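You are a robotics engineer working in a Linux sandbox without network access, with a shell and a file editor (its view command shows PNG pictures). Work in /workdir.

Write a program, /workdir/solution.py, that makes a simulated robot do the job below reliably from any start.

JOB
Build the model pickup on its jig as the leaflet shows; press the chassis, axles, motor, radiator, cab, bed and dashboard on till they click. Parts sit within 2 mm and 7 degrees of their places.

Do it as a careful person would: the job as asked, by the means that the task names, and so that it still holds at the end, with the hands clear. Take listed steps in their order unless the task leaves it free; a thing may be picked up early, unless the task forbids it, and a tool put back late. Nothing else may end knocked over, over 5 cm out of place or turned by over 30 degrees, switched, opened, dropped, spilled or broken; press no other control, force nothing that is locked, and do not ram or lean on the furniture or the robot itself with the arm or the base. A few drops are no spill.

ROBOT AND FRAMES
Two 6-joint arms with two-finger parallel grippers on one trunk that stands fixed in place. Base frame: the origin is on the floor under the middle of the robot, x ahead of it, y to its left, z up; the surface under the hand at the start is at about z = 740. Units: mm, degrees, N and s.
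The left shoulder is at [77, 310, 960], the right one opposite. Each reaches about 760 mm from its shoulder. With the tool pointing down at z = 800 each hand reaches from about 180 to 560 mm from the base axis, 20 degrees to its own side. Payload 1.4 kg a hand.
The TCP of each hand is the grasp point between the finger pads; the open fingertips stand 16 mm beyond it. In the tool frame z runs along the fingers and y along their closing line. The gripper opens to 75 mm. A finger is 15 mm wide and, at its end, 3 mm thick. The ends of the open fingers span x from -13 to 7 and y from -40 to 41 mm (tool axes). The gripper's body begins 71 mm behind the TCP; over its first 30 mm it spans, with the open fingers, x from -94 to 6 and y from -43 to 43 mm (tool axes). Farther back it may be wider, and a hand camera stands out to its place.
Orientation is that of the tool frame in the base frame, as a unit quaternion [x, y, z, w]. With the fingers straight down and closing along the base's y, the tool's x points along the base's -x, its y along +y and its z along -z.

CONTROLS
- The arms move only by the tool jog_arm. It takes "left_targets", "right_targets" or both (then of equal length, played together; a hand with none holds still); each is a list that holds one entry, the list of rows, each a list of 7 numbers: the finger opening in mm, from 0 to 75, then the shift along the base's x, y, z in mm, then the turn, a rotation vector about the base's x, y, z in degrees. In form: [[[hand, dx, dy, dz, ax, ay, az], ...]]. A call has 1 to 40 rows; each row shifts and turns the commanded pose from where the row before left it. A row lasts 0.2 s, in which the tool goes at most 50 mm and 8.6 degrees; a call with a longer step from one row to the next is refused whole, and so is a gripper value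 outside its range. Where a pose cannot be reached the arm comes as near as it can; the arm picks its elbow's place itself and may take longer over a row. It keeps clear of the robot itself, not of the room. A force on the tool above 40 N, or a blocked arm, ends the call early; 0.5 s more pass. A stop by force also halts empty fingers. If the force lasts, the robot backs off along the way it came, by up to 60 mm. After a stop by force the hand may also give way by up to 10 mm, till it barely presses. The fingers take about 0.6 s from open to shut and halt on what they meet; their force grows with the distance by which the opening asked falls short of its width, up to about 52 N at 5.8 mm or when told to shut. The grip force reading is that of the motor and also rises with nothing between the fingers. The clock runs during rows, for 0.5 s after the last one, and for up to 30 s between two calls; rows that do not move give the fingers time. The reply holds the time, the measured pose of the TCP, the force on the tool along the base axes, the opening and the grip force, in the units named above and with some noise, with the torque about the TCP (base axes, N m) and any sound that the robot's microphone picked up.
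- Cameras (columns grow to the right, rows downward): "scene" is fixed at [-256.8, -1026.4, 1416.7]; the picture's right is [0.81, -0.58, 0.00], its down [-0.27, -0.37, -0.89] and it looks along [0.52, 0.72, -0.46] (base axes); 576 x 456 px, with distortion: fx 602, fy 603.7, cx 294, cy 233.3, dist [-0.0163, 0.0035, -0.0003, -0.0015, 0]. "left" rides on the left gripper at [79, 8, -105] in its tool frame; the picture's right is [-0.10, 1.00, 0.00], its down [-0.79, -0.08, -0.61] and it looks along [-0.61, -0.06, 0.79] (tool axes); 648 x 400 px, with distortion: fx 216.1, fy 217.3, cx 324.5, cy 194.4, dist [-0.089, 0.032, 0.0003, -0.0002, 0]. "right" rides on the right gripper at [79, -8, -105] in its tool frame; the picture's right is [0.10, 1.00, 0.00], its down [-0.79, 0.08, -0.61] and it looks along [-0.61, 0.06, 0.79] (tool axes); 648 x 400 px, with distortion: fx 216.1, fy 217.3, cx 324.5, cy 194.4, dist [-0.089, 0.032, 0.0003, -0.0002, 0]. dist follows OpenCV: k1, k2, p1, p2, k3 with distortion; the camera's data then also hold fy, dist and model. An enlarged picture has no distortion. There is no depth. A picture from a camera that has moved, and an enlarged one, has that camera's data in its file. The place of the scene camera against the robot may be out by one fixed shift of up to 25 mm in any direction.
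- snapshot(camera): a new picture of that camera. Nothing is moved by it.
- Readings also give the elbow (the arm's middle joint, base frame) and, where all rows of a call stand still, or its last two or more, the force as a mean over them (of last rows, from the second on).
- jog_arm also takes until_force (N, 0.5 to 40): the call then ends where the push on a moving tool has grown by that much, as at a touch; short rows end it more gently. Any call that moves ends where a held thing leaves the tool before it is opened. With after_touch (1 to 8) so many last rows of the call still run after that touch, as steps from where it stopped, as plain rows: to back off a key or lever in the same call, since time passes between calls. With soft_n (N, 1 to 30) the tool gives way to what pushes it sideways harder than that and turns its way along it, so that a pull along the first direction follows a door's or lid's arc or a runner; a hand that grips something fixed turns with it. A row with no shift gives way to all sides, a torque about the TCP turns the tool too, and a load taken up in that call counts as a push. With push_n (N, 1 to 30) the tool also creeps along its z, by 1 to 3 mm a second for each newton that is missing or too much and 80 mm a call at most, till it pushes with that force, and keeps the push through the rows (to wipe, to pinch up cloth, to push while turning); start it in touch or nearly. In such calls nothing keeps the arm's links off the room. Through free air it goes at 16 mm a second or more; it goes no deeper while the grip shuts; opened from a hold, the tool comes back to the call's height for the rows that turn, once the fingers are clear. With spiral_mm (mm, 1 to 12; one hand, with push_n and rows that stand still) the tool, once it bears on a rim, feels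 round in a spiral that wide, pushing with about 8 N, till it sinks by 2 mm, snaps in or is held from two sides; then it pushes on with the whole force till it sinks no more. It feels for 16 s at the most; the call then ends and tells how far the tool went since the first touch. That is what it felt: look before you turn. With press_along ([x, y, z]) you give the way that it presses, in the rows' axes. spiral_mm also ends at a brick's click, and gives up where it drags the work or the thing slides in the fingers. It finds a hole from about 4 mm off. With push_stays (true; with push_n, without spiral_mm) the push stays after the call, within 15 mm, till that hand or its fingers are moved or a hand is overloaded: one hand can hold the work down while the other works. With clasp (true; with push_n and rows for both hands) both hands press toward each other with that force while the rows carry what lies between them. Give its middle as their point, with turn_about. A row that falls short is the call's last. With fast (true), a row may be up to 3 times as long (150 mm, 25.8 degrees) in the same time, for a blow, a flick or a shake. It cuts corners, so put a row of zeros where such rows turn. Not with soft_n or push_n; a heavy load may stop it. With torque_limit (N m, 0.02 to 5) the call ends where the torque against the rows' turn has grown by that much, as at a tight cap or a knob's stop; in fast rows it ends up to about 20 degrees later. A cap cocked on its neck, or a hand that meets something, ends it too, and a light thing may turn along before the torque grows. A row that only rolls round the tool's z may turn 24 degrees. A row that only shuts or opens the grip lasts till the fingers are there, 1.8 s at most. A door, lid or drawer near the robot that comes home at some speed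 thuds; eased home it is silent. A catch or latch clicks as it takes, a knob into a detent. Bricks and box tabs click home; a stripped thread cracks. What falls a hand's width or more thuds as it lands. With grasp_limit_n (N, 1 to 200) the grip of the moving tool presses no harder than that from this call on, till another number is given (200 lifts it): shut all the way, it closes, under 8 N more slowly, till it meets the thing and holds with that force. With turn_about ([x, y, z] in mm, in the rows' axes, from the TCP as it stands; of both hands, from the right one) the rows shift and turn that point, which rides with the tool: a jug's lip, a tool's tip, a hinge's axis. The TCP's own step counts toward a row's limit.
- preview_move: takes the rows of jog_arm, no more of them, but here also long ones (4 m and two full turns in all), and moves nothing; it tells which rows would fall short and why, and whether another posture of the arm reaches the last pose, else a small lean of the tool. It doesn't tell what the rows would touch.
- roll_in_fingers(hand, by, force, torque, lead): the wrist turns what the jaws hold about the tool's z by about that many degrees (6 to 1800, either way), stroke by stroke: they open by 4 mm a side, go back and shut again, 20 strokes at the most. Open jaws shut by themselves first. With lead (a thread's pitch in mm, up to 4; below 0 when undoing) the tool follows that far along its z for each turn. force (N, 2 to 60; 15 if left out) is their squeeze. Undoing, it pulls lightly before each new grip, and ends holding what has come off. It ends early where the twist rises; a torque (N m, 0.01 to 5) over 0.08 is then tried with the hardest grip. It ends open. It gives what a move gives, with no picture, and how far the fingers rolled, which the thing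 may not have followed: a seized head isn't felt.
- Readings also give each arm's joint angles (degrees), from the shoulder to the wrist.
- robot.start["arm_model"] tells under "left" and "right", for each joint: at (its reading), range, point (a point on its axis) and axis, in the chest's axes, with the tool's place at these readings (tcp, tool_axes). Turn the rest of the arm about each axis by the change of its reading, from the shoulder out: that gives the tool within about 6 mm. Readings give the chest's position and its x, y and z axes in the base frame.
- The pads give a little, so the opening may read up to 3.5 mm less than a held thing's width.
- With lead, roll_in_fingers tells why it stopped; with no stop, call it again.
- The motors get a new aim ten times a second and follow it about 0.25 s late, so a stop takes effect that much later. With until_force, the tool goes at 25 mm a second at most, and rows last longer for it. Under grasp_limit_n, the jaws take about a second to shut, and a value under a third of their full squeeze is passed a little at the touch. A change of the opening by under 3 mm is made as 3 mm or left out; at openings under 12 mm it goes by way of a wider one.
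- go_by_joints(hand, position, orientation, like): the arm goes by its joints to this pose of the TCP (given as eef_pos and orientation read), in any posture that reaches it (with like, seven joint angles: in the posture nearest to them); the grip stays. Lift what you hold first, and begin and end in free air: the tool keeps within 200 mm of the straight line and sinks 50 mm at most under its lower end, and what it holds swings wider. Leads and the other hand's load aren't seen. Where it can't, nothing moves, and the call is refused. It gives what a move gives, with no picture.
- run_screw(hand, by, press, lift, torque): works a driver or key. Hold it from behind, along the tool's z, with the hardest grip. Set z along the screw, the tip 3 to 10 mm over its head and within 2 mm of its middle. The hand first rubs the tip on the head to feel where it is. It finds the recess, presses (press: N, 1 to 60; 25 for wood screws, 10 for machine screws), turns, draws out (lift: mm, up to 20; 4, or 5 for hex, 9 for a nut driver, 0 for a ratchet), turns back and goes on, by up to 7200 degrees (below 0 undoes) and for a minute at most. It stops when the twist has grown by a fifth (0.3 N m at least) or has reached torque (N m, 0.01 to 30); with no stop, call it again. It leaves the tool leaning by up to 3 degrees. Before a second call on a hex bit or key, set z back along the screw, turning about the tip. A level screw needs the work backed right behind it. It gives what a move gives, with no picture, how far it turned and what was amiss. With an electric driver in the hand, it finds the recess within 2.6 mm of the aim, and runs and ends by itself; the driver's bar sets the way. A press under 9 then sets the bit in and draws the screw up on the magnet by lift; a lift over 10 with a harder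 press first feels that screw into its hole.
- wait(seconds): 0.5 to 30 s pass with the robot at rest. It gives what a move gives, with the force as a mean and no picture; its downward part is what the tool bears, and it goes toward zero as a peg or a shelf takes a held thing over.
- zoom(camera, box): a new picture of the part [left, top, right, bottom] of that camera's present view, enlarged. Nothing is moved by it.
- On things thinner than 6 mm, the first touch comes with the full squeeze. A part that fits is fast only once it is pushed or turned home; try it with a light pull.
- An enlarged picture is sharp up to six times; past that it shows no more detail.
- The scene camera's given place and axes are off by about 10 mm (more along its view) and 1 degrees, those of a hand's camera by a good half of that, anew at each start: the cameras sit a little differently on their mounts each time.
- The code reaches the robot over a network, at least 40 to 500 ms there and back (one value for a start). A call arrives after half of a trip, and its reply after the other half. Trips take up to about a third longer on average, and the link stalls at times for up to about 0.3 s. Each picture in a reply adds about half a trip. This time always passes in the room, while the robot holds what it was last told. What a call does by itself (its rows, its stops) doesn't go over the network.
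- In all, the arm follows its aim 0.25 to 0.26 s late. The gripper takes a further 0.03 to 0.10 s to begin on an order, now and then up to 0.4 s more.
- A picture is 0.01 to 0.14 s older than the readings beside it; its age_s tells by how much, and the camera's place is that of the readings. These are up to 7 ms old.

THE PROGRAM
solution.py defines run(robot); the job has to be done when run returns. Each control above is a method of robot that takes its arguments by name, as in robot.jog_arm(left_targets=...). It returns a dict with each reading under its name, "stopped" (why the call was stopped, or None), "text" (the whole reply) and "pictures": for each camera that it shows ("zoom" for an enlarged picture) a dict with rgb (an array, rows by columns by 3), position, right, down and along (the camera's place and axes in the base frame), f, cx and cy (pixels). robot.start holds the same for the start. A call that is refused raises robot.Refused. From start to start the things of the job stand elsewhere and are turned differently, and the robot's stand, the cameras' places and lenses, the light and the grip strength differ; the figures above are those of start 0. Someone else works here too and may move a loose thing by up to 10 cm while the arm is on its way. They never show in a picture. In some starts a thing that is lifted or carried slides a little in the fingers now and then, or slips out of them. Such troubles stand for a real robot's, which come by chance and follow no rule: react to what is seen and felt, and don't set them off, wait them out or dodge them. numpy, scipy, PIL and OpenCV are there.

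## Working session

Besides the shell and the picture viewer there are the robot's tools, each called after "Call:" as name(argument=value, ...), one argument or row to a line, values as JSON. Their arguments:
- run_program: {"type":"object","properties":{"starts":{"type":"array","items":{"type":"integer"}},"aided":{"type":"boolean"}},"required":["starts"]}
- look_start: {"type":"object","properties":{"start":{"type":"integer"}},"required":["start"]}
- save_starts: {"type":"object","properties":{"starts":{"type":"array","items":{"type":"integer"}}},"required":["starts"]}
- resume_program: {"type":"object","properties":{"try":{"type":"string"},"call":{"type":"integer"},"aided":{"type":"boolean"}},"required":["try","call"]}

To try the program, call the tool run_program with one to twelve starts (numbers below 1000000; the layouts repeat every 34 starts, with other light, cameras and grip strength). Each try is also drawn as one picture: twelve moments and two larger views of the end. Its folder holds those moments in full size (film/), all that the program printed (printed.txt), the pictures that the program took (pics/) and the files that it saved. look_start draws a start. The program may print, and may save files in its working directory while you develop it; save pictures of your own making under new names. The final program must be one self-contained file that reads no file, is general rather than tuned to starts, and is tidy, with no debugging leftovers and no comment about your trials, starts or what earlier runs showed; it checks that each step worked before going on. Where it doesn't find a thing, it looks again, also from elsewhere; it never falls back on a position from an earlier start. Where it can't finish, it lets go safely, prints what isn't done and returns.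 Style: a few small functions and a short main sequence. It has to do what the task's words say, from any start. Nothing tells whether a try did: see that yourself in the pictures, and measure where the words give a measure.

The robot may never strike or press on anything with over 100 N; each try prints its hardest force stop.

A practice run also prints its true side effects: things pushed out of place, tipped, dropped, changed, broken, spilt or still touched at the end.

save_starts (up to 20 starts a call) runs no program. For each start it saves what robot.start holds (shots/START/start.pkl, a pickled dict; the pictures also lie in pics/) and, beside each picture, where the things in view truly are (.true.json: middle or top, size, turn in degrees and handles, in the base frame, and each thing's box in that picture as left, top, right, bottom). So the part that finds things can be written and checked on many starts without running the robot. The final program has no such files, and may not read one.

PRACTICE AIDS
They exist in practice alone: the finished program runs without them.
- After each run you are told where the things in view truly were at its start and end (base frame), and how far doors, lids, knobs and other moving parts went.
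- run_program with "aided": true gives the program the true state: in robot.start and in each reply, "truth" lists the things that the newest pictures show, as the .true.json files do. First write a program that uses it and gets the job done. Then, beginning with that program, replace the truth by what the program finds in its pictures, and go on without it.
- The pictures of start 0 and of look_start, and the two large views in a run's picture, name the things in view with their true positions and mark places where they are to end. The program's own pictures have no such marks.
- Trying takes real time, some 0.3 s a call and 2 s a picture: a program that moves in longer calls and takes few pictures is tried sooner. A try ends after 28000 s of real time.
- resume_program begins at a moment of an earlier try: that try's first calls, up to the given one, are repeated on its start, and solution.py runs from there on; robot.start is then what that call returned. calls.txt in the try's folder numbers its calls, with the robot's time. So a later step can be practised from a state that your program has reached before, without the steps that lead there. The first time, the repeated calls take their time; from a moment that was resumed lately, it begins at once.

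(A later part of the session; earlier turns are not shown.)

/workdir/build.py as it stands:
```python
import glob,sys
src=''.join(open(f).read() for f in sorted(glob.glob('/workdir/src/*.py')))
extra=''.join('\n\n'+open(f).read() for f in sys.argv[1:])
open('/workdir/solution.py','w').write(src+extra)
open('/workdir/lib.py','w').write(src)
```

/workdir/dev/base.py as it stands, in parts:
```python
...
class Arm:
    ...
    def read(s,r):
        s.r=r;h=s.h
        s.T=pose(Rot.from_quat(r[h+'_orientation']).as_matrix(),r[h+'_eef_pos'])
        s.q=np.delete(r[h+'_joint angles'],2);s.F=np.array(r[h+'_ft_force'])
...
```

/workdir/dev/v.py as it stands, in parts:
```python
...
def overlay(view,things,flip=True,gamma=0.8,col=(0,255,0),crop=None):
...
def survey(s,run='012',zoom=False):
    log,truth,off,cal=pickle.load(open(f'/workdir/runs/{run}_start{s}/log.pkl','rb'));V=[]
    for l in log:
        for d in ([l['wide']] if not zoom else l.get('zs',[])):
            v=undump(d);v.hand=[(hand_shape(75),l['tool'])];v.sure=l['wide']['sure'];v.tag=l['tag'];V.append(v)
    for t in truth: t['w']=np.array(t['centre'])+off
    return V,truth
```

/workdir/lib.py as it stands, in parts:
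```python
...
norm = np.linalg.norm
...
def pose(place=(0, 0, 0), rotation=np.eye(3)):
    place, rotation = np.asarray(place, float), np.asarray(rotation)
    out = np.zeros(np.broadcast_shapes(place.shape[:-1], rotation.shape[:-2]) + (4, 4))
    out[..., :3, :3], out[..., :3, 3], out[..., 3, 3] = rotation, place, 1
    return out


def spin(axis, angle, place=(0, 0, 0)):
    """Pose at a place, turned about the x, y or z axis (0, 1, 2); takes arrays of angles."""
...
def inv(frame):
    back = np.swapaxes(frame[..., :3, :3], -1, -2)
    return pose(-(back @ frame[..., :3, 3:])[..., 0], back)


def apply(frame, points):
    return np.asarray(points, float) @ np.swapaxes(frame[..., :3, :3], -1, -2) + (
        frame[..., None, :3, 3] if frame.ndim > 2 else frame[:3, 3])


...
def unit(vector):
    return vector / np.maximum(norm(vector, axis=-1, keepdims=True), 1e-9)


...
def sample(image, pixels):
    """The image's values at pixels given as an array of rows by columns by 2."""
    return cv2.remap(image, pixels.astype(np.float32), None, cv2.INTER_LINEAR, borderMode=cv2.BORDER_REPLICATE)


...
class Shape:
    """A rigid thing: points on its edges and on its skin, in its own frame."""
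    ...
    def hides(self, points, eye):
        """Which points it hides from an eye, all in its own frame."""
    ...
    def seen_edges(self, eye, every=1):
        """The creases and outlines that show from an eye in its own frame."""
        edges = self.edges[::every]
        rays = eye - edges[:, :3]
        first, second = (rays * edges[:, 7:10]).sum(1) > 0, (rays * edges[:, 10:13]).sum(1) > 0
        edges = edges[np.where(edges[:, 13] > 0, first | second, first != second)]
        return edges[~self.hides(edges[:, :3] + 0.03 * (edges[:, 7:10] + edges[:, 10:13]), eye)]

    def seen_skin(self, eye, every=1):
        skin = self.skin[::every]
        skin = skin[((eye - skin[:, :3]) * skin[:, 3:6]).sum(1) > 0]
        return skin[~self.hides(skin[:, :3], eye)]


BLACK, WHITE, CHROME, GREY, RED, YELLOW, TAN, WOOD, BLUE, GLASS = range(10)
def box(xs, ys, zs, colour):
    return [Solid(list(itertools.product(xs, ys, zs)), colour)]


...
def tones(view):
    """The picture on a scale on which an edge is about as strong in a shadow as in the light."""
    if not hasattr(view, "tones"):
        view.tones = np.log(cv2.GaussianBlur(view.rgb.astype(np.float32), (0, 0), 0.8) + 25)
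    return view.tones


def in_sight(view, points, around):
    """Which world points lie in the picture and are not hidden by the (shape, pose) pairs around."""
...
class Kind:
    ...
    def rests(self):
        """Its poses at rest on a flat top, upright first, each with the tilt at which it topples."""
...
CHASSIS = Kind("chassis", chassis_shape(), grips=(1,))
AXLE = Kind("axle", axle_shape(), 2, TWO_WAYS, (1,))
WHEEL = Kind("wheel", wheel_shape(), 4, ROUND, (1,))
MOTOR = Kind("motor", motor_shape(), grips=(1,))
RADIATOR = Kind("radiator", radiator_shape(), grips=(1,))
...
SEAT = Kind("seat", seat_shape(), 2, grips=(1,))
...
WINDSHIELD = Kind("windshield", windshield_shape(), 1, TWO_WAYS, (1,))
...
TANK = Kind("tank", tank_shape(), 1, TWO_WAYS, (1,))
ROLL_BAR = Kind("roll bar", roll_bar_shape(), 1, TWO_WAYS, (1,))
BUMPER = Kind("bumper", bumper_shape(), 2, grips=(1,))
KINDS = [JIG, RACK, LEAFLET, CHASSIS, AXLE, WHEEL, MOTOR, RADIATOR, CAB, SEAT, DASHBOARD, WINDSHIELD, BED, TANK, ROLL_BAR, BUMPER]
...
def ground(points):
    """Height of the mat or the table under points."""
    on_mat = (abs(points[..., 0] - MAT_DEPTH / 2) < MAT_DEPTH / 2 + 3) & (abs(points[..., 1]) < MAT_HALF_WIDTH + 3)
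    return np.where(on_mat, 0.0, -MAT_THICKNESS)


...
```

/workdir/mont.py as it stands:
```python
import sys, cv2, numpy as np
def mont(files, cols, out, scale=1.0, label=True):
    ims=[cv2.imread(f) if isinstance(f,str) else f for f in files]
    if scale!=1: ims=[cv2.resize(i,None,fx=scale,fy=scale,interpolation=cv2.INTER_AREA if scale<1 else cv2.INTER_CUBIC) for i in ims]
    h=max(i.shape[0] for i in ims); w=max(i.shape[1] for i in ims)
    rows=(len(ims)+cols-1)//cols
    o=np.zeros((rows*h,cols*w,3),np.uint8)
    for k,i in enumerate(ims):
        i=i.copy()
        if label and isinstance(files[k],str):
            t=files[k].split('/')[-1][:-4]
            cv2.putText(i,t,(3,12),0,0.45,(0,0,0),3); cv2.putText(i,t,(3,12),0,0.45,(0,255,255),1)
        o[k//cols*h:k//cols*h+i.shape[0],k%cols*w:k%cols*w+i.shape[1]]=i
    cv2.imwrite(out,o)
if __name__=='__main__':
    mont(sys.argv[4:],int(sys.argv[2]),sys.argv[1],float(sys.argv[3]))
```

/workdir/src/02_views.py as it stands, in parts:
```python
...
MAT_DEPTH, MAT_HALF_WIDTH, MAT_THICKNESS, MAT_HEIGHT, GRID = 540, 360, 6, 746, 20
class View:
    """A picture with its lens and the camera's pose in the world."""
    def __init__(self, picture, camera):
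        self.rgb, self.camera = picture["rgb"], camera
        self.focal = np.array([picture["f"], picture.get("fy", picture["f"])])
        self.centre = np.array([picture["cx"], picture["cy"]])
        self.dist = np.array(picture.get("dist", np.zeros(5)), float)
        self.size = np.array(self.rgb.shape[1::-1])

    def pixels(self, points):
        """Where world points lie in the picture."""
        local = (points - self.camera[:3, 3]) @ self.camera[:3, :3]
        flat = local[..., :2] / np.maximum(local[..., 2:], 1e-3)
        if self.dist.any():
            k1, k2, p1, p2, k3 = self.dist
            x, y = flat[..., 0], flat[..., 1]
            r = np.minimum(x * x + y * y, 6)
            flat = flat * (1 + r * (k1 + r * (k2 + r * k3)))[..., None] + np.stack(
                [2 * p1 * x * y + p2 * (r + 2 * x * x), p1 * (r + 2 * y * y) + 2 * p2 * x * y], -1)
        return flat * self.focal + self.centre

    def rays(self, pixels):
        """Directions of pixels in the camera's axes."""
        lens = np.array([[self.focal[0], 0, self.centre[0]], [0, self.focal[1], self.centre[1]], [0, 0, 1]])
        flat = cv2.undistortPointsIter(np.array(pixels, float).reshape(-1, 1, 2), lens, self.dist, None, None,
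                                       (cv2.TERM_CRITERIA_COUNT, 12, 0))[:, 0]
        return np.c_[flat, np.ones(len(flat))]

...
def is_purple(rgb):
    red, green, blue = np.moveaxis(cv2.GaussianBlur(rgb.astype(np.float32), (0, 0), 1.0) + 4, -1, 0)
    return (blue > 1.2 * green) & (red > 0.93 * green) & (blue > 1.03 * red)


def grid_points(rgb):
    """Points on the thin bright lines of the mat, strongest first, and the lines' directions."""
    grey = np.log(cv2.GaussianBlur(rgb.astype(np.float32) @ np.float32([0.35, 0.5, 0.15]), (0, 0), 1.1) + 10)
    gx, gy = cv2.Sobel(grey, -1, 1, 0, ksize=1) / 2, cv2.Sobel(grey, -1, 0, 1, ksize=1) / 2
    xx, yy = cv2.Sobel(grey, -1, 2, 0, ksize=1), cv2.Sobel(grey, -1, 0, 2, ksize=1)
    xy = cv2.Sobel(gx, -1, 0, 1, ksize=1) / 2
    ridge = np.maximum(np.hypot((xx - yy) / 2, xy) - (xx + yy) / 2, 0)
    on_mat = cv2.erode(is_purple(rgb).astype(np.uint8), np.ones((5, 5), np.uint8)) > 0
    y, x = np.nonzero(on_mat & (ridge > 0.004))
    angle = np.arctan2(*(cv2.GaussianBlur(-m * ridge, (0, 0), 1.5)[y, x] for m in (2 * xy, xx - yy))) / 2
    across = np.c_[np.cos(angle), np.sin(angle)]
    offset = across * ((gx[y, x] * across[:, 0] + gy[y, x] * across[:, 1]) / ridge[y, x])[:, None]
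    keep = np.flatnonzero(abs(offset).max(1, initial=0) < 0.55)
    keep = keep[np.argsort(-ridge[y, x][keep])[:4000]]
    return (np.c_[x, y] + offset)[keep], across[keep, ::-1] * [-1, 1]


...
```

```bash
cd /workdir && git mv 2>/dev/null; cat > src/09_finding.py <<'E'


# ---------------------------------------------------------------- finding things

# Mean and spread of log(red / green), log(blue / green) and log(green), each against the mat's.
PAINTS = np.array([(-0.11, -0.37, -0.7, 0.05, 0.10, 0.55), (-0.11, -0.40, 0.7, 0.05, 0.07, 0.30), (-0.09, -0.33, 0.2, 0.06, 0.16, 0.60),
                   (-0.12, -0.36, 0.4, 0.05, 0.09, 0.55), (1.00, -0.45, -0.7, 0.45, 0.28, 0.70), (0.12, -1.40, 0.0, 0.13, 0.45, 0.80),
                   (0.15, -0.85, 0.1, 0.09, 0.17, 0.65), (0.02, -0.65, 0.2, 0.10, 0.14, 0.80), (-0.5, -0.08, 0.2, 0.15, 0.11, 0.60),
                   (-0.23, -0.30, 0.1, 0.08, 0.13, 0.45)], np.float32)
BACKGROUNDS = np.array([(0, 0, 0, 0.035, 0.07, 0.25), (0.02, 0.06, -0.5, 0.04, 0.08, 0.3), (-0.02, -0.62, 0.6, 0.05, 0.09, 0.3)], np.float32)
EDGE_WAYS = np.r_[spin(2, np.arange(8) * 22.5)[:, :3, 0], [Z]]
CELL, LEVEL = 2, 3


def paint_odds(view):
    """For each pixel and paint, how much more it looks like that paint than like the bare bench (0 to 1);
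    last, how much it looks like the bare bench."""
    if not hasattr(view, "odds"):
        red, green, blue = np.moveaxis(np.log(cv2.GaussianBlur(view.rgb, (0, 0), 0.7).astype(np.float32) + 4) - view.mat, -1, 0)
        hues = red - green, blue - green, green
        *paints, lit, shaded, wood = (np.exp(-0.5 * sum(((hue - mean) / spread) ** 2 for hue, mean, spread in zip(hues, row, row[3:])))
                                      for row in np.r_[PAINTS, BACKGROUNDS])
        bare = 3 * (lit + shaded + wood)
        view.odds = (255 * np.dstack([paint / (paint + bare * (k != WOOD) + 0.05) for k, paint in enumerate(paints)]
                                     + [bare / (bare + 0.1)])).astype(np.uint8)
    return view.odds


def clues(view):
    """The paints' odds and the strength of edges along each of the edge ways, as planes of a picture, all
    weighed by how well the pixels see the bench; last, that weight."""
    rows, columns = np.indices(view.size[::-1], np.float32)
    rays = unit(np.dstack([(np.dstack([columns, rows]) - view.centre) / view.focal, 1 + 0 * rows])).astype(np.float32)
    down = -rays @ view.camera[2, :3].astype(np.float32)
    weight = np.clip((down - 0.4) / 0.35, 0, 1) * down * np.float32(view.focal[0] / view.camera[2, 3])
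    weight *= cv2.erode(view.shown, np.ones((7, 7)))
    dx, dy = (cv2.Sobel(tones(view), -1, *order, scale=1 / 8) for order in ((1, 0), (0, 1)))
    xx, yy, xy = ((a * b).sum(2) for a, b in ((dx, dx), (dy, dy), (dx, dy)))
    strength, angle = np.sqrt(xx + yy), np.arctan2(2 * xy, xx - yy) / 2
    strength = np.maximum(strength - 0.6 * cv2.blur(strength, (9, 9)) - 0.015, 0)
    across = unit(np.cross(rays, np.dstack([-np.sin(angle), np.cos(angle), 0 * angle])))
    ways = (EDGE_WAYS @ view.camera[:3, :3]).T.astype(np.float32)
    match = np.maximum(1 - (across @ ways) ** 2 / (0.16 * (1.02 - (rays @ ways) ** 2)), 0)
    width = 2 * round(1.2 * view.focal[0] / view.camera[2, 3]) + 1
    edges = cv2.dilate(match * (255 * strength / (strength + 0.04))[..., None], cv2.getStructuringElement(cv2.MORPH_ELLIPSE, (width, width)))
    return np.dstack([paint_odds(view), edges, 1 + 0 * rows]) * weight[..., None]


class Space:
    """What the views show, on average, in each cell of the space just over a part of the bench."""

    def __init__(self, views, low, high):
        self.low, size = np.array(low, float), tuple(np.subtract(high, low).astype(int) // CELL)
        self.places = np.dstack(np.meshgrid(*(start + CELL * np.arange(count) for start, count in zip(low, size))))
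        heights = np.arange(-MAT_THICKNESS, 49, LEVEL)
        sums = np.zeros((len(heights), size[1], size[0], len(PAINTS) + len(EDGE_WAYS) + 2), np.float32)
        for view in map(View.straightened, views):
            planes, lens = clues(view), view.lens @ inv(view.camera)[:3]
            for total, z in zip(sums, heights):
                warp = lens @ np.array([[CELL, 0, low[0]], [0, CELL, low[1]], [0, 0, z], [0, 0, 1]])
                total += cv2.warpPerspective(planes, warp, size, flags=cv2.INTER_LINEAR | cv2.WARP_INVERSE_MAP)
        means = np.moveaxis(sums[..., :-1] / (sums[..., -1:] + 0.1), -1, 1).astype(np.int16)
        self.ground, steps = ground(self.places), MAT_THICKNESS // LEVEL
        self.cells = np.where(self.ground == 0, means[steps:], means[:-steps])

    def match(self, marks, yaw):
        """For each cell, the mean of the planes at the marks (x, y, z, plane), turned by the yaw."""
        total, (rows, columns) = np.zeros(self.ground.shape, np.int16), self.ground.shape
        steps = np.rint(apply(spin(2, yaw), marks[:, :3]) / (CELL, CELL, LEVEL)).astype(int)
        planes, first = marks[:, 3].astype(int), len(PAINTS) + 1
        planes = np.where((planes >= first) & (planes < first + 8), first + np.rint(marks[:, 3] - first + yaw / 22.5) % 8, planes)
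        for (dx, dy, level), plane in zip(steps.tolist(), planes.astype(int).tolist()):
            total[max(-dy, 0):max(rows - dy, 0), max(-dx, 0):max(columns - dx, 0)] += self.cells[
                level, plane, max(dy, 0):max(rows + dy, 0), max(dx, 0):max(columns + dx, 0)]
        return total / np.float32(255 * len(marks))


def spread_out(rows, weights, count):
    """So many of the rows, drawn evenly by their weights."""
    return rows[np.searchsorted(np.cumsum(weights), (np.arange(count) + 0.5) / count * weights.sum())]


@lru_cache(None)
def pattern(kind, rest):
    """Marks (x, y, z, plane) for a thing at rest as seen from above: on its edges, on its skin, and beside it."""
    shape, frame = kind.shape, kind.rests[rest][0]
    ways = np.r_[[Z], (spin(2, np.arange(15, 360, 60)) @ spin(1, 30))[:, :3, 2]]
    eyes = apply(inv(frame), 1000 * ways)
    edges = np.vstack([shape.seen_edges(eye) for eye in eyes])
    along, places = edges[:, 4:7] @ frame[:3, :3].T, apply(frame, edges[:, :3])
    upright = abs(along[:, 2]) > 0.85
    way = np.where(upright, 8, np.degrees(np.arctan2(along[:, 1], along[:, 0])) / 22.5 % 8 * 0.999)
    weights = edges[:, 3] * np.where(upright, 0.5, abs(along[:, 2]) < 0.45) * (places[:, 2] < 48)
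    on_edges = spread_out(np.c_[places, len(PAINTS) + 1 + way], weights, 80)
    skins = [shape.seen_skin(eye, 3) for eye in eyes]
    weights = np.concatenate([skin[:, 3:6] @ unit(eye) for skin, eye in zip(skins, eyes)]).clip(0)
    skin = np.vstack(skins)
    places = apply(frame, skin[:, :3])
    on_skin = spread_out(np.c_[places, skin[:, 7]], weights * (places[:, 2] < 48), 50)
    beside = np.repeat(on_edges[:, :3], 8, 0) + 5 * np.tile(spin(2, np.arange(0, 360, 45))[:, :3, 0], (len(on_edges), 1))
    covered = np.mean([shape.hides(apply(inv(frame), beside - 100 * way), eye) for way, eye in zip(ways, eyes)], 0)
    paint = np.bincount(on_skin[:, 3].astype(int)).argmax()
    return on_edges, on_skin, spread_out(np.c_[beside, np.full(len(beside), paint)], (covered < 0.3) * (1 - covered), 40)


def guesses(space, kind, rest, count):
    """The best places and turns for a kind of thing in one of its rests, as (score, pose)."""
    on_edges, on_skin, beside = pattern(kind, rest)
    frame = kind.rests[rest][0]
    alike = (frame @ kind.turns)[:, 2, :3] @ frame[2, :3] > 0.99
    yaws = np.linspace(0, 360 / alike.sum(), int(np.clip(1.6 * kind.shape.radius, 36, 120) / alike.sum()) + 1)[:-1]
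    best, best_yaw = np.full(space.ground.shape, -1, np.float32), np.zeros(space.ground.shape, np.float32)
    for yaw in yaws:
        score = space.match(on_edges, yaw) + 0.5 * (space.match(on_skin, yaw) - space.match(beside, yaw))
        best_yaw[score > best] = yaw
        best = np.maximum(best, score)
    peaks = np.argwhere(best >= cv2.dilate(best, np.ones((9, 9))))
    peaks = peaks[np.argsort(-best[tuple(peaks.T)])[:count]]
    return [(best[at], spin(2, best_yaw[at], (*space.places[at], space.ground[at])) @ frame) for at in map(tuple, peaks)]
E
python - <<'E'
s=open('/workdir/src/02_views.py').read()
s=s.replace('''        self.size = np.array(self.rgb.shape[1::-1])
''','''        self.size = np.array(self.rgb.shape[1::-1])

    @property
    def lens(self):
        return np.array([[self.focal[0], 0, self.centre[0]], [0, self.focal[1], self.centre[1]], [0, 0, 1]])

    def straightened(self):
        """The view without the lens's distortion, with a mask of what the hand leaves to be seen."""
        view = View({"rgb": cv2.undistort(self.rgb, self.lens, self.dist), "f": self.focal[0], "fy": self.focal[1],
                     "cx": self.centre[0], "cy": self.centre[1]}, self.camera)
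        view.mat, view.shown = self.mat, np.ones(self.rgb.shape[:2], np.uint8)
        for shape, frame in self.hand:
            for solid in shape.solids:
                corners = apply(frame, solid.corners)
                if (apply(inv(self.camera), corners)[:, 2] > 5).all():
                    cv2.fillConvexPoly(view.shown, cv2.convexHull(view.pixels(corners).astype(np.int32)), 0)
        return view
''')
s=s.replace('''        lens = np.array([[self.focal[0], 0, self.centre[0]], [0, self.focal[1], self.centre[1]], [0, 0, 1]])
''','').replace("reshape(-1, 1, 2), lens, self.dist","reshape(-1, 1, 2), self.lens, self.dist")
s=s.replace('''def grid_points(rgb):''','''def mat_colour(rgb):
    """The logarithm of the mat's colour in a picture, or None if too little of it shows."""
    purple = rgb[is_purple(rgb)]
    return np.median(np.log(purple.astype(np.float32) + 4), 0) if len(purple) > 5000 else None


def grid_points(rgb):''')
open('/workdir/src/02_views.py','w').write(s)
s=open('/workdir/dev/v.py').read()
s=s.replace("v.tag=l['tag'];","v.tag=l['tag'];v.mat=mat_colour(l['wide']['rgb']);")
open('/workdir/dev/v.py','w').write(s)
E
python build.py && cd dev && cat > det.py <<'E'
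from v import *
import time,warnings;warnings.simplefilter('ignore')
NAME={'bumper':BUMPER,'seat':SEAT,'windshield':WINDSHIELD,'bar':ROLL_BAR,'tank':TANK,'chassis':CHASSIS,'axle':AXLE,'motor':MOTOR,'wheel':WHEEL,'shell':RADIATOR}
if __name__=='__main__':
  for s in map(int,sys.argv[2:]):
    V,T=survey(s)
    if sys.argv[1]=='z': V=V+survey(s,zoom=True)[0]
    V=[v for v in V if v.sure];t=time.time();S=Space(V,(-50,-440),(420,420));t1=time.time();out=[]
    for k in KINDS:
        G=sorted([(sc,r,F) for r in range(len(k.rests)) for sc,F in guesses(S,k,r,12)],key=lambda g:-g[0])
        tr=[t['w'] for t in T if NAME[t['name'].split()[-1]] is k]
        mid=np.array([apply(F,k.shape.middle) for _,_,F in G])
        if tr:
            d=np.array([norm((mid-w)[:,:2],axis=1) for w in tr]);wrong=d.min(0)>15
            out.append(k.name+' '+' '.join('%.2f/r%d/#%d'%(G[i][0],G[i][1],wrong[:i].sum()) if x[i]<8 else 'MISS' for x in d for i in [np.argmax(x<8)])+' w%.2f'%G[wrong.argmax()][0])
        else: out.append('%s (%d,%d) %.2f/r%d'%(k.name,*mid[0,:2],G[0][0],G[0][1]))
    print(s,'%.1f %.1f'%(t1-t,time.time()-t1),'; '.join(out),flush=True)
E
export OMP_NUM_THREADS=1 OPENBLAS_NUM_THREADS=1; (python det.py w 0 4 7 8 > a.txt 2>&1 & python det.py z 0 4 7 8 > b.txt 2>&1; wait); cat a.txt b.txt
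```

```text
0 5.8 123.5 jig (215,0) 0.92/r0; rack (214,300) 0.69/r0; leaflet (412,30) 0.89/r0; chassis 0.81/r0/#0 w0.49; axle 0.92/r0/#0 0.86/r2/#0 w0.69; wheel 0.53/r0/#0 0.55/r0/#0 0.58/r0/#0 0.61/r0/#0 w0.39; motor 0.57/r0/#1 w0.61; radiator 0.56/r2/#0 w0.53; cab (281,-184) 0.72/r1; seat 0.57/r0/#8 0.41/r1/#17 w0.62; dashboard (89,-207) 0.81/r0; windshield 0.75/r0/#0 w0.60; bed (274,-332) 0.76/r0; tank 0.57/r0/#0 w0.50; roll bar 0.70/r0/#0 w0.58; bumper MISS 0.76/r0/#0 w0.75
4 5.0 111.1 jig (215,0) 0.93/r0; rack (86,24) 0.72/r0; leaflet (412,34) 0.95/r0; chassis 0.84/r0/#0 w0.53; axle 1.01/r0/#0 0.91/r1/#0 w0.69; wheel 0.55/r0/#0 0.62/r0/#0 0.62/r0/#0 0.66/r0/#0 w0.51; motor 0.59/r0/#1 w0.61; radiator 0.80/r1/#0 w0.53; cab (267,-235) 0.72/r0; seat 0.55/r0/#12 0.67/r0/#1 w0.68; dashboard (-4,-94) 0.68/r0; windshield 0.79/r0/#0 w0.60; bed (88,-270) 0.78/r0; tank 0.60/r0/#0 w0.55; roll bar 0.59/r0/#0 w0.57; bumper 0.68/r1/#7 0.74/r0/#2 w0.77
7 5.4 116.2 jig (213,0) 0.87/r0; rack (216,300) 0.68/r0; leaflet (412,30) 0.93/r0; chassis 0.81/r0/#0 w0.56; axle 0.90/r0/#0 0.85/r0/#0 w0.70; wheel 0.56/r0/#0 0.61/r0/#0 0.61/r0/#0 0.59/r0/#0 w0.51; motor 0.46/r0/#2 w0.58; radiator 0.69/r1/#0 w0.53; cab (333,-265) 0.73/r0; seat 0.69/r2/#0 0.62/r0/#1 w0.63; dashboard (119,-186) 0.72/r0; windshield 0.70/r1/#0 w0.66; bed (335,-267) 0.64/r0; tank 0.58/r0/#0 w0.51; roll bar 0.67/r0/#0 w0.57; bumper 0.53/r0/#8 0.71/r0/#4 w0.77
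8 4.7 107.8 jig (215,0) 0.94/r0; rack (214,300) 0.72/r0; leaflet (412,38) 0.89/r0; chassis 0.82/r0/#0 w0.52; axle 0.98/r0/#0 0.92/r0/#0 w0.68; wheel 0.60/r0/#0 0.64/r0/#0 0.64/r0/#0 0.65/r0/#0 w0.43; motor 0.56/r0/#1 w0.66; radiator 0.72/r1/#0 w0.55; cab (172,-166) 0.77/r0; seat 0.63/r2/#6 0.62/r0/#6 w0.77; dashboard (55,-172) 0.82/r0; windshield 0.62/r0/#2 w0.64; bed (107,-278) 0.79/r0; tank 0.64/r0/#0 w0.51; roll bar 0.69/r0/#0 w0.62; bumper 0.60/r0/#9 0.73/r0/#4 w0.78
0 11.9 126.2 jig (213,0) 0.97/r0; rack (214,300) 0.73/r0; leaflet (412,30) 0.92/r0; chassis 0.85/r0/#0 w0.52; axle 0.97/r0/#0 0.94/r0/#0 w0.72; wheel 0.56/r0/#0 0.63/r0/#0 0.64/r0/#0 0.70/r0/#0 w0.46; motor 0.61/r0/#1 w0.64; radiator 0.51/r2/#4 w0.60; cab (281,-184) 0.80/r1; seat 0.59/r0/#11 0.44/r0/#22 w0.69; dashboard (89,-207) 0.90/r0; windshield 0.80/r0/#0 w0.62; bed (274,-332) 0.85/r0; tank 0.61/r0/#0 w0.51; roll bar 0.75/r0/#0 w0.60; bumper MISS 0.83/r0/#0 w0.77
4 9.4 116.7 jig (215,0) 1.00/r0; rack (214,300) 0.73/r0; leaflet (412,32) 1.00/r0; chassis 0.88/r0/#0 w0.59; axle 1.04/r0/#0 0.96/r1/#0 w0.69; wheel 0.61/r0/#0 0.67/r0/#0 0.68/r0/#0 0.73/r0/#0 w0.53; motor 0.63/r0/#0 w0.62; radiator 0.83/r1/#0 w0.56; cab (266,-237) 0.76/r1; seat 0.61/r0/#10 0.72/r0/#0 w0.70; dashboard (-4,-91) 0.70/r2; windshield 0.84/r0/#0 w0.63; bed (88,-270) 0.81/r0; tank 0.63/r0/#0 w0.53; roll bar 0.67/r0/#0 w0.59; bumper 0.74/r1/#3 0.80/r0/#0 w0.76
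7 10.2 108.5 jig (213,0) 0.95/r0; rack (214,300) 0.77/r0; leaflet (412,30) 0.98/r0; chassis 0.85/r0/#0 w0.57; axle 0.94/r0/#0 0.93/r0/#0 w0.69; wheel 0.63/r0/#0 0.69/r0/#0 0.68/r0/#0 0.67/r0/#0 w0.52; motor 0.56/r0/#1 w0.66; radiator 0.73/r1/#0 w0.57; cab (333,-267) 0.80/r0; seat 0.66/r2/#1 0.68/r0/#0 w0.66; dashboard (119,-186) 0.77/r0; windshield 0.72/r1/#0 w0.66; bed (335,-267) 0.65/r0; tank 0.59/r0/#0 w0.53; roll bar 0.76/r0/#0 w0.60; bumper 0.58/r0/#11 0.71/r0/#8 w0.79
8 10.1 98.5 jig (213,0) 1.01/r0; rack (208,300) 0.79/r0; leaflet (412,38) 0.93/r0; chassis 0.87/r0/#0 w0.54; axle 1.06/r0/#0 0.98/r0/#0 w0.68; wheel 0.64/r0/#0 0.73/r0/#0 0.72/r0/#0 0.72/r0/#0 w0.47; motor 0.64/r0/#1 w0.68; radiator 0.76/r1/#0 w0.61; cab (172,-166) 0.83/r0; seat 0.57/r1/#12 0.71/r0/#3 w0.81; dashboard (55,-172) 0.88/r0; windshield 0.70/r0/#0 w0.65; bed (107,-278) 0.80/r0; tank 0.67/r0/#0 w0.55; roll bar 0.78/r0/#0 w0.61; bumper 0.67/r0/#7 0.77/r0/#3 w0.81
```

```bash
cd /workdir && python - <<'E'
s=open('/workdir/src/09_finding.py').read()
a=s.index('        means = np.moveaxis(sums');b=s.index('def spread_out')
s=s[:a]+'''        means = np.moveaxis(sums[..., :-1] / (sums[..., -1:] + 0.1), -1, 1).astype(np.uint8)
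        self.ground, steps = ground(self.places), MAT_THICKNESS // LEVEL
        self.cells = np.ascontiguousarray(np.where(self.ground == 0, means[steps:], means[:-steps]))
        self.seen = sums[steps, ..., -1] > 0.3

    def match(self, marks, yaws, cells):
        """The mean of the planes at the marks (x, y, z, plane), turned by the yaws and set at the cells."""
        turns, which = np.unique(yaws, return_inverse=True)
        dx, dy, level = np.moveaxis(np.rint(apply(spin(2, turns), marks[:, :3]) / (CELL, CELL, LEVEL)), -1, 0)
        first = len(PAINTS) + 1
        planes = np.where((marks[:, 3] >= first) & (marks[:, 3] < first + 8),
                          first + np.rint(marks[:, 3] - first + turns[:, None] / 22.5) % 8, marks[:, 3])
        offsets = (np.stack([level, planes, dy, dx], -1) @ self.cells.strides).astype(np.int32)
        total = np.zeros(np.broadcast_shapes(which.shape, cells.shape), np.int16)
        for offset in offsets.T:
            total += self.cells.take(offset[which] + cells, mode="clip")
        return total / np.float32(255 * len(marks))

    def scores(self, kind, rest, wanted):
        """For the wanted cells, how well a kind of thing in one of its rests fits there, and at which yaw."""
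        frame, marks = kind.rests[rest][0], pattern(kind, rest)
        alike = np.sum((frame @ kind.turns)[:, 2, :3] @ frame[2, :3] > 0.99)
        yaws = np.linspace(0, 360 / alike, int(np.clip(1.6 * kind.shape.radius, 36, 120) / alike) + 2)[:-1, None]
        cells = np.flatnonzero(wanted).astype(np.int32)[None]
        for every, keep in ((12, 40000), (4, 6000), (1, 6000)):
            on_edges, on_skin, beside = (self.match(some[every // 2::every], yaws, cells) for some in marks)
            score = (on_edges + 0.5 * (on_skin - beside)).ravel()
            best = np.argpartition(-score, min(keep, len(score) - 1))[:keep]
            yaws, cells = (np.broadcast_to(values, on_edges.shape).ravel()[best] for values in (yaws, cells))
        order = np.argsort(score[best])
        found = np.zeros((2, wanted.size))
        found[:, cells[order]] = score[best][order], yaws[order]
        return found.reshape(2, *wanted.shape)

    def guesses(self, kind, wanted, count):
        """The most likely poses of a kind of thing with its middle over the wanted cells."""
        paint = np.bincount(pattern(kind, 0)[1][:, 3].astype(int)).argmax()
        width = 2 * int(kind.shape.radius / CELL / 2) + 1
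        wanted = wanted & (cv2.dilate(self.cells[1:8, paint].max(0), np.ones((width, width))) > 60)
        found = []
        for rest, (frame, _) in enumerate(kind.rests if wanted.any() else ()):
            score, yaw = self.scores(kind, rest, wanted)
            found += [(score[at] + 0.03 * (rest == 0), spin(2, yaw[at], (*self.places[at], self.ground[at])) @ frame)
                      for at in map(tuple, np.argwhere((score > 0.25) & (score >= cv2.dilate(score, np.ones((9, 9))))))]
        return sorted(found, key=lambda guess: -guess[0])[:count]


'''+s[b:s.index('\n\ndef guesses(space')]
open('/workdir/src/09_finding.py','w').write(s)
s=open('/workdir/dev/det.py').read()
s=s.replace("G=sorted([(sc,r,F) for r in range(len(k.rests)) for sc,F in guesses(S,k,r,12)],key=lambda g:-g[0])","G=[(sc,int(np.argmax([F[2,:3]@r[2,:3] for r,_ in k.rests])),F) for sc,F in S.guesses(k,want if k.grips else S.seen,100)]")
s=s.replace("t1=time.time();","t1=time.time();want=S.seen&(cv2.erode(S.cells[1:5,len(PAINTS)].min(0),np.ones((3,3)))<150)&(S.places[...,0]>-40)&~((S.places[...,0]>328)&(abs(S.places[...,1])<215));print(want.mean());cv2.imwrite('w%d.png'%s,np.hstack([S.cells[2,len(PAINTS)],want*255]).astype(np.uint8));")
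open('/workdir/dev/det.py','w').write(s)
E
python build.py; cd dev; export OMP_NUM_THREADS=1 OPENBLAS_NUM_THREADS=1; (python det.py z 0 4 > a.txt 2>&1 & python det.py z 7 8 > b.txt 2>&1; wait); cat a.txt b.txt; python ../mont.py ../m.png 4 1 w0.png w4.png w7.png w8.png
```

```text
0.3656407718951014
0 8.7 7.7 jig (214,0) 0.96/r0; rack (214,300) 0.76/r0; leaflet (412,30) 0.95/r0; chassis 0.85/r0/#0 w0.55; axle 1.00/r0/#0 0.94/r0/#0 w0.69; wheel 0.59/r0/#0 0.67/r0/#0 0.67/r0/#0 0.73/r0/#0 w0.43; motor 0.64/r0/#0 w0.60; radiator 0.50/r2/#9 w0.61; cab (281,-184) 0.79/r1; seat 0.62/r0/#2 0.56/r2/#4 w0.64; dashboard (89,-207) 0.91/r0; windshield 0.81/r0/#0 w0.62; bed (274,-332) 0.88/r0; tank 0.62/r0/#0 w0.51; roll bar 0.78/r0/#0 w0.61; bumper MISS 0.89/r0/#0 w0.82
0.3385848589807026
4 9.3 4.4 jig (214,0) 1.00/r0; rack (214,300) 0.76/r0; leaflet (412,32) 1.03/r0; chassis 0.87/r0/#0 w0.60; axle 1.01/r0/#0 0.96/r0/#0 w0.70; wheel 0.63/r0/#0 0.70/r0/#0 0.70/r0/#0 0.77/r0/#0 w0.54; motor 0.65/r0/#0 w0.49; radiator 0.81/r1/#0 w0.57; cab (267,-235) 0.80/r0; seat 0.64/r0/#4 0.76/r0/#0 w0.70; dashboard (4,-97) 0.73/r0; windshield 0.88/r0/#0 w0.63; bed (88,-270) 0.82/r0; tank 0.64/r0/#0 w0.53; roll bar 0.71/r0/#0 w0.61; bumper 0.74/r1/#3 0.85/r0/#0 w0.76
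0.3104403760514597
7 8.7 7.3 jig (214,0) 0.96/r0; rack (214,300) 0.80/r0; leaflet (412,30) 1.01/r0; chassis 0.85/r0/#0 w0.56; axle 0.97/r0/#0 0.99/r0/#0 w0.72; wheel 0.65/r0/#0 0.73/r0/#0 0.70/r0/#0 0.69/r0/#0 w0.52; motor 0.60/r0/#0 w0.56; radiator 0.74/r1/#0 w0.58; cab (333,-265) 0.82/r0; seat 0.65/r2/#3 0.72/r0/#0 w0.69; dashboard (119,-186) 0.79/r0; windshield 0.71/r1/#0 w0.66; bed (335,-267) 0.67/r0; tank 0.63/r0/#0 w0.53; roll bar 0.78/r0/#0 w0.63; bumper 0.60/r0/#10 0.74/r0/#4 w0.81
0.3387629886194953
8 9.3 4.6 jig (214,0) 1.02/r0; rack (208,300) 0.82/r0; leaflet (412,38) 0.96/r0; chassis 0.87/r0/#0 w0.59; axle 1.08/r0/#0 0.99/r0/#0 w0.68; wheel 0.69/r0/#0 0.77/r0/#0 0.76/r0/#0 0.73/r0/#0 w0.50; motor 0.67/r0/#0 w0.51; radiator 0.75/r1/#0 w0.65; cab (172,-164) 0.87/r0; seat 0.57/r1/#4 0.70/r0/#1 w0.81; dashboard (55,-172) 0.91/r0; windshield 0.68/r0/#1 w0.68; bed (107,-278) 0.85/r0; tank 0.70/r0/#0 w0.53; roll bar 0.81/r0/#0 w0.66; bumper 0.73/r0/#5 0.76/r0/#5 w0.83
```

View /workdir/m.png

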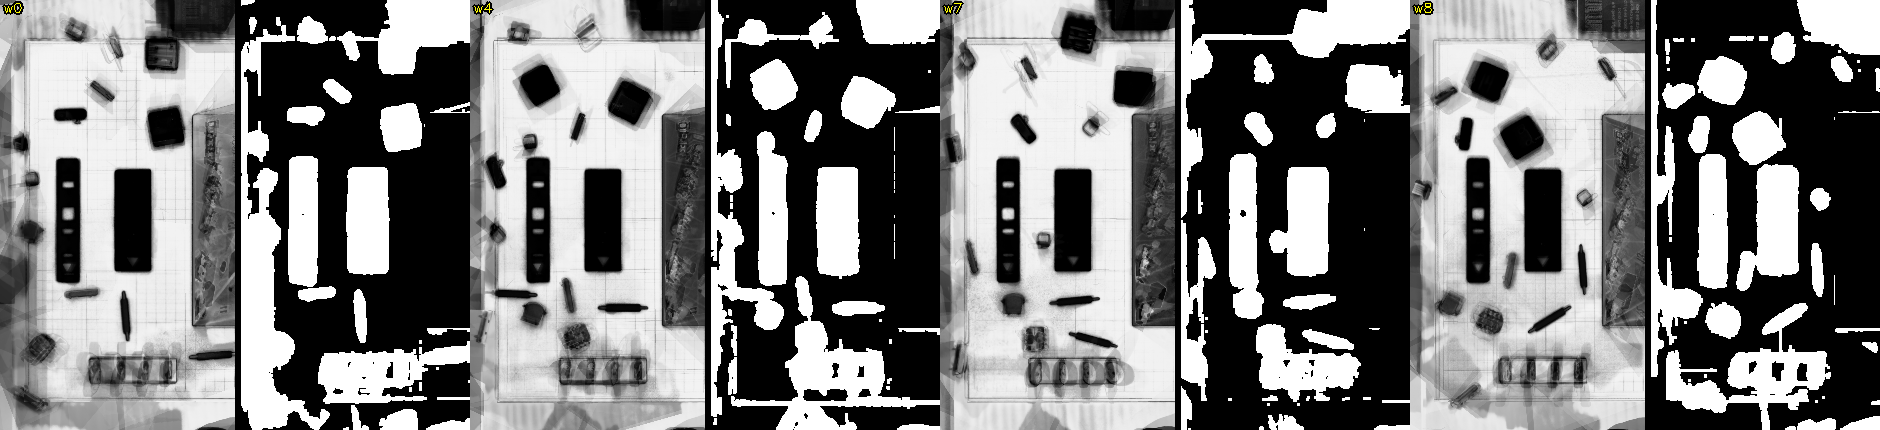

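```bash
cd /workdir/dev; export OMP_NUM_THREADS=1 OPENBLAS_NUM_THREADS=1; python -W ignore - <<'E'
from v import *
V,T=survey(0);ims=[]
for v in V[4:24]:
    s=v.straightened();im=s.rgb[...,::-1].copy();cv2.drawContours(im,cv2.findContours(s.shown,1,1)[0],-1,(0,255,0),2)
    for p in s.pixels(np.array([(15,357,5),(11,22,5.)])): cv2.circle(im,tuple(np.clip(p,-99,999).astype(int).tolist()),25,(0,0,255),2)
    ims.append(im)
mont(ims,5,'../m.png',.55)
E
```

```text
(no output)
```

View /workdir/m.png

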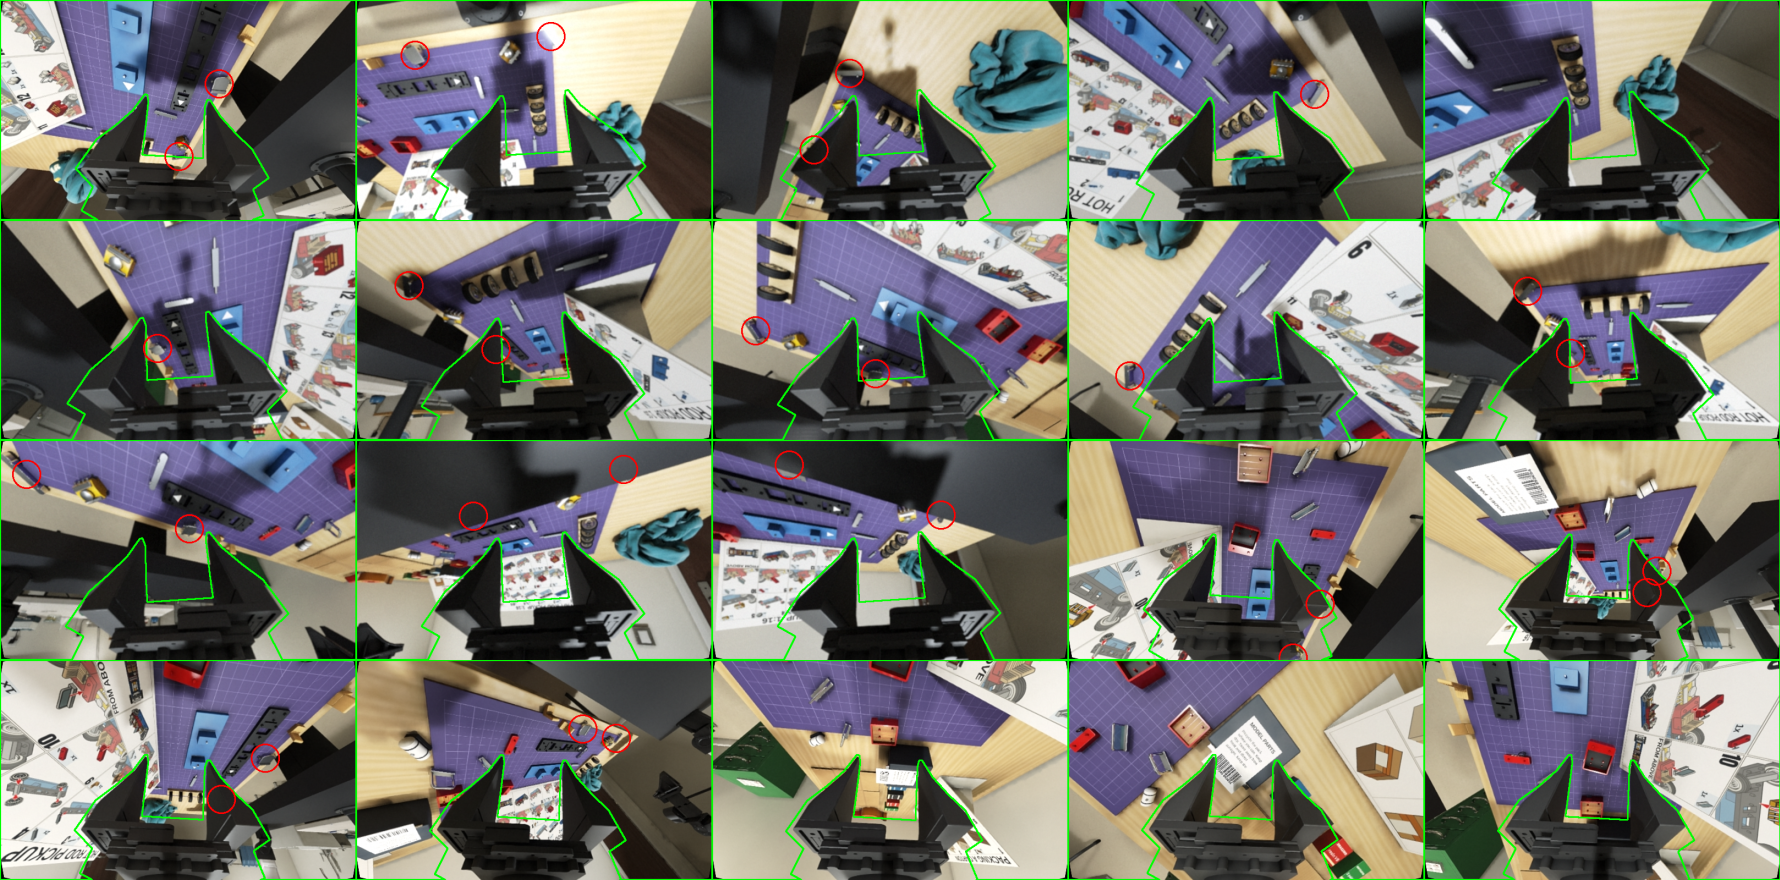

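```bash
cd /workdir/dev; export OMP_NUM_THREADS=1 OPENBLAS_NUM_THREADS=1; python -W ignore - <<'E'
from v import *
V,T=survey(0);off=np.array([-237,90,-746.]);V=[V[k] for k in (4,6,9,14,15,16,20)]
res=[]
for x in range(110,200,2):
    for z in range(820,910,2):
        sc=[]
        for v in V:
            P=np.c_[np.full(60,x),np.linspace(-450,450,60),np.full(60,z)]+off;ok=in_sight(v,P,[]);P=P[ok]
            if len(P)<3: sc.append(0);continue
            d=unit(np.cross(Y,v.camera[:3,3]-P));a,b=(sample(tones(v),v.pixels(P+k*d*1.5)[None])[0].mean(1) for k in(1,-1));sc.append(np.sqrt(abs(a-b)).mean())
        res.append((np.mean(sc),x,z))
print(sorted(res)[-6:]);_,x,z=max(res)
S=Shape(box((-100,x),(-520,520),(z-40,z),BLACK))
mont([overlay(v,[(S,pose(off))],flip=False,gamma=.5) for v in V[:6]],3,'../m.png',.8)
E
```

```text
[(np.float32(0.41084272), 196, 828), (np.float32(0.4192739), 192, 824), (np.float32(0.429305), 194, 826), (np.float32(0.43725985), 160, 858), (np.float32(0.45414048), 162, 856), (np.float32(0.5284773), 162, 858)]
```

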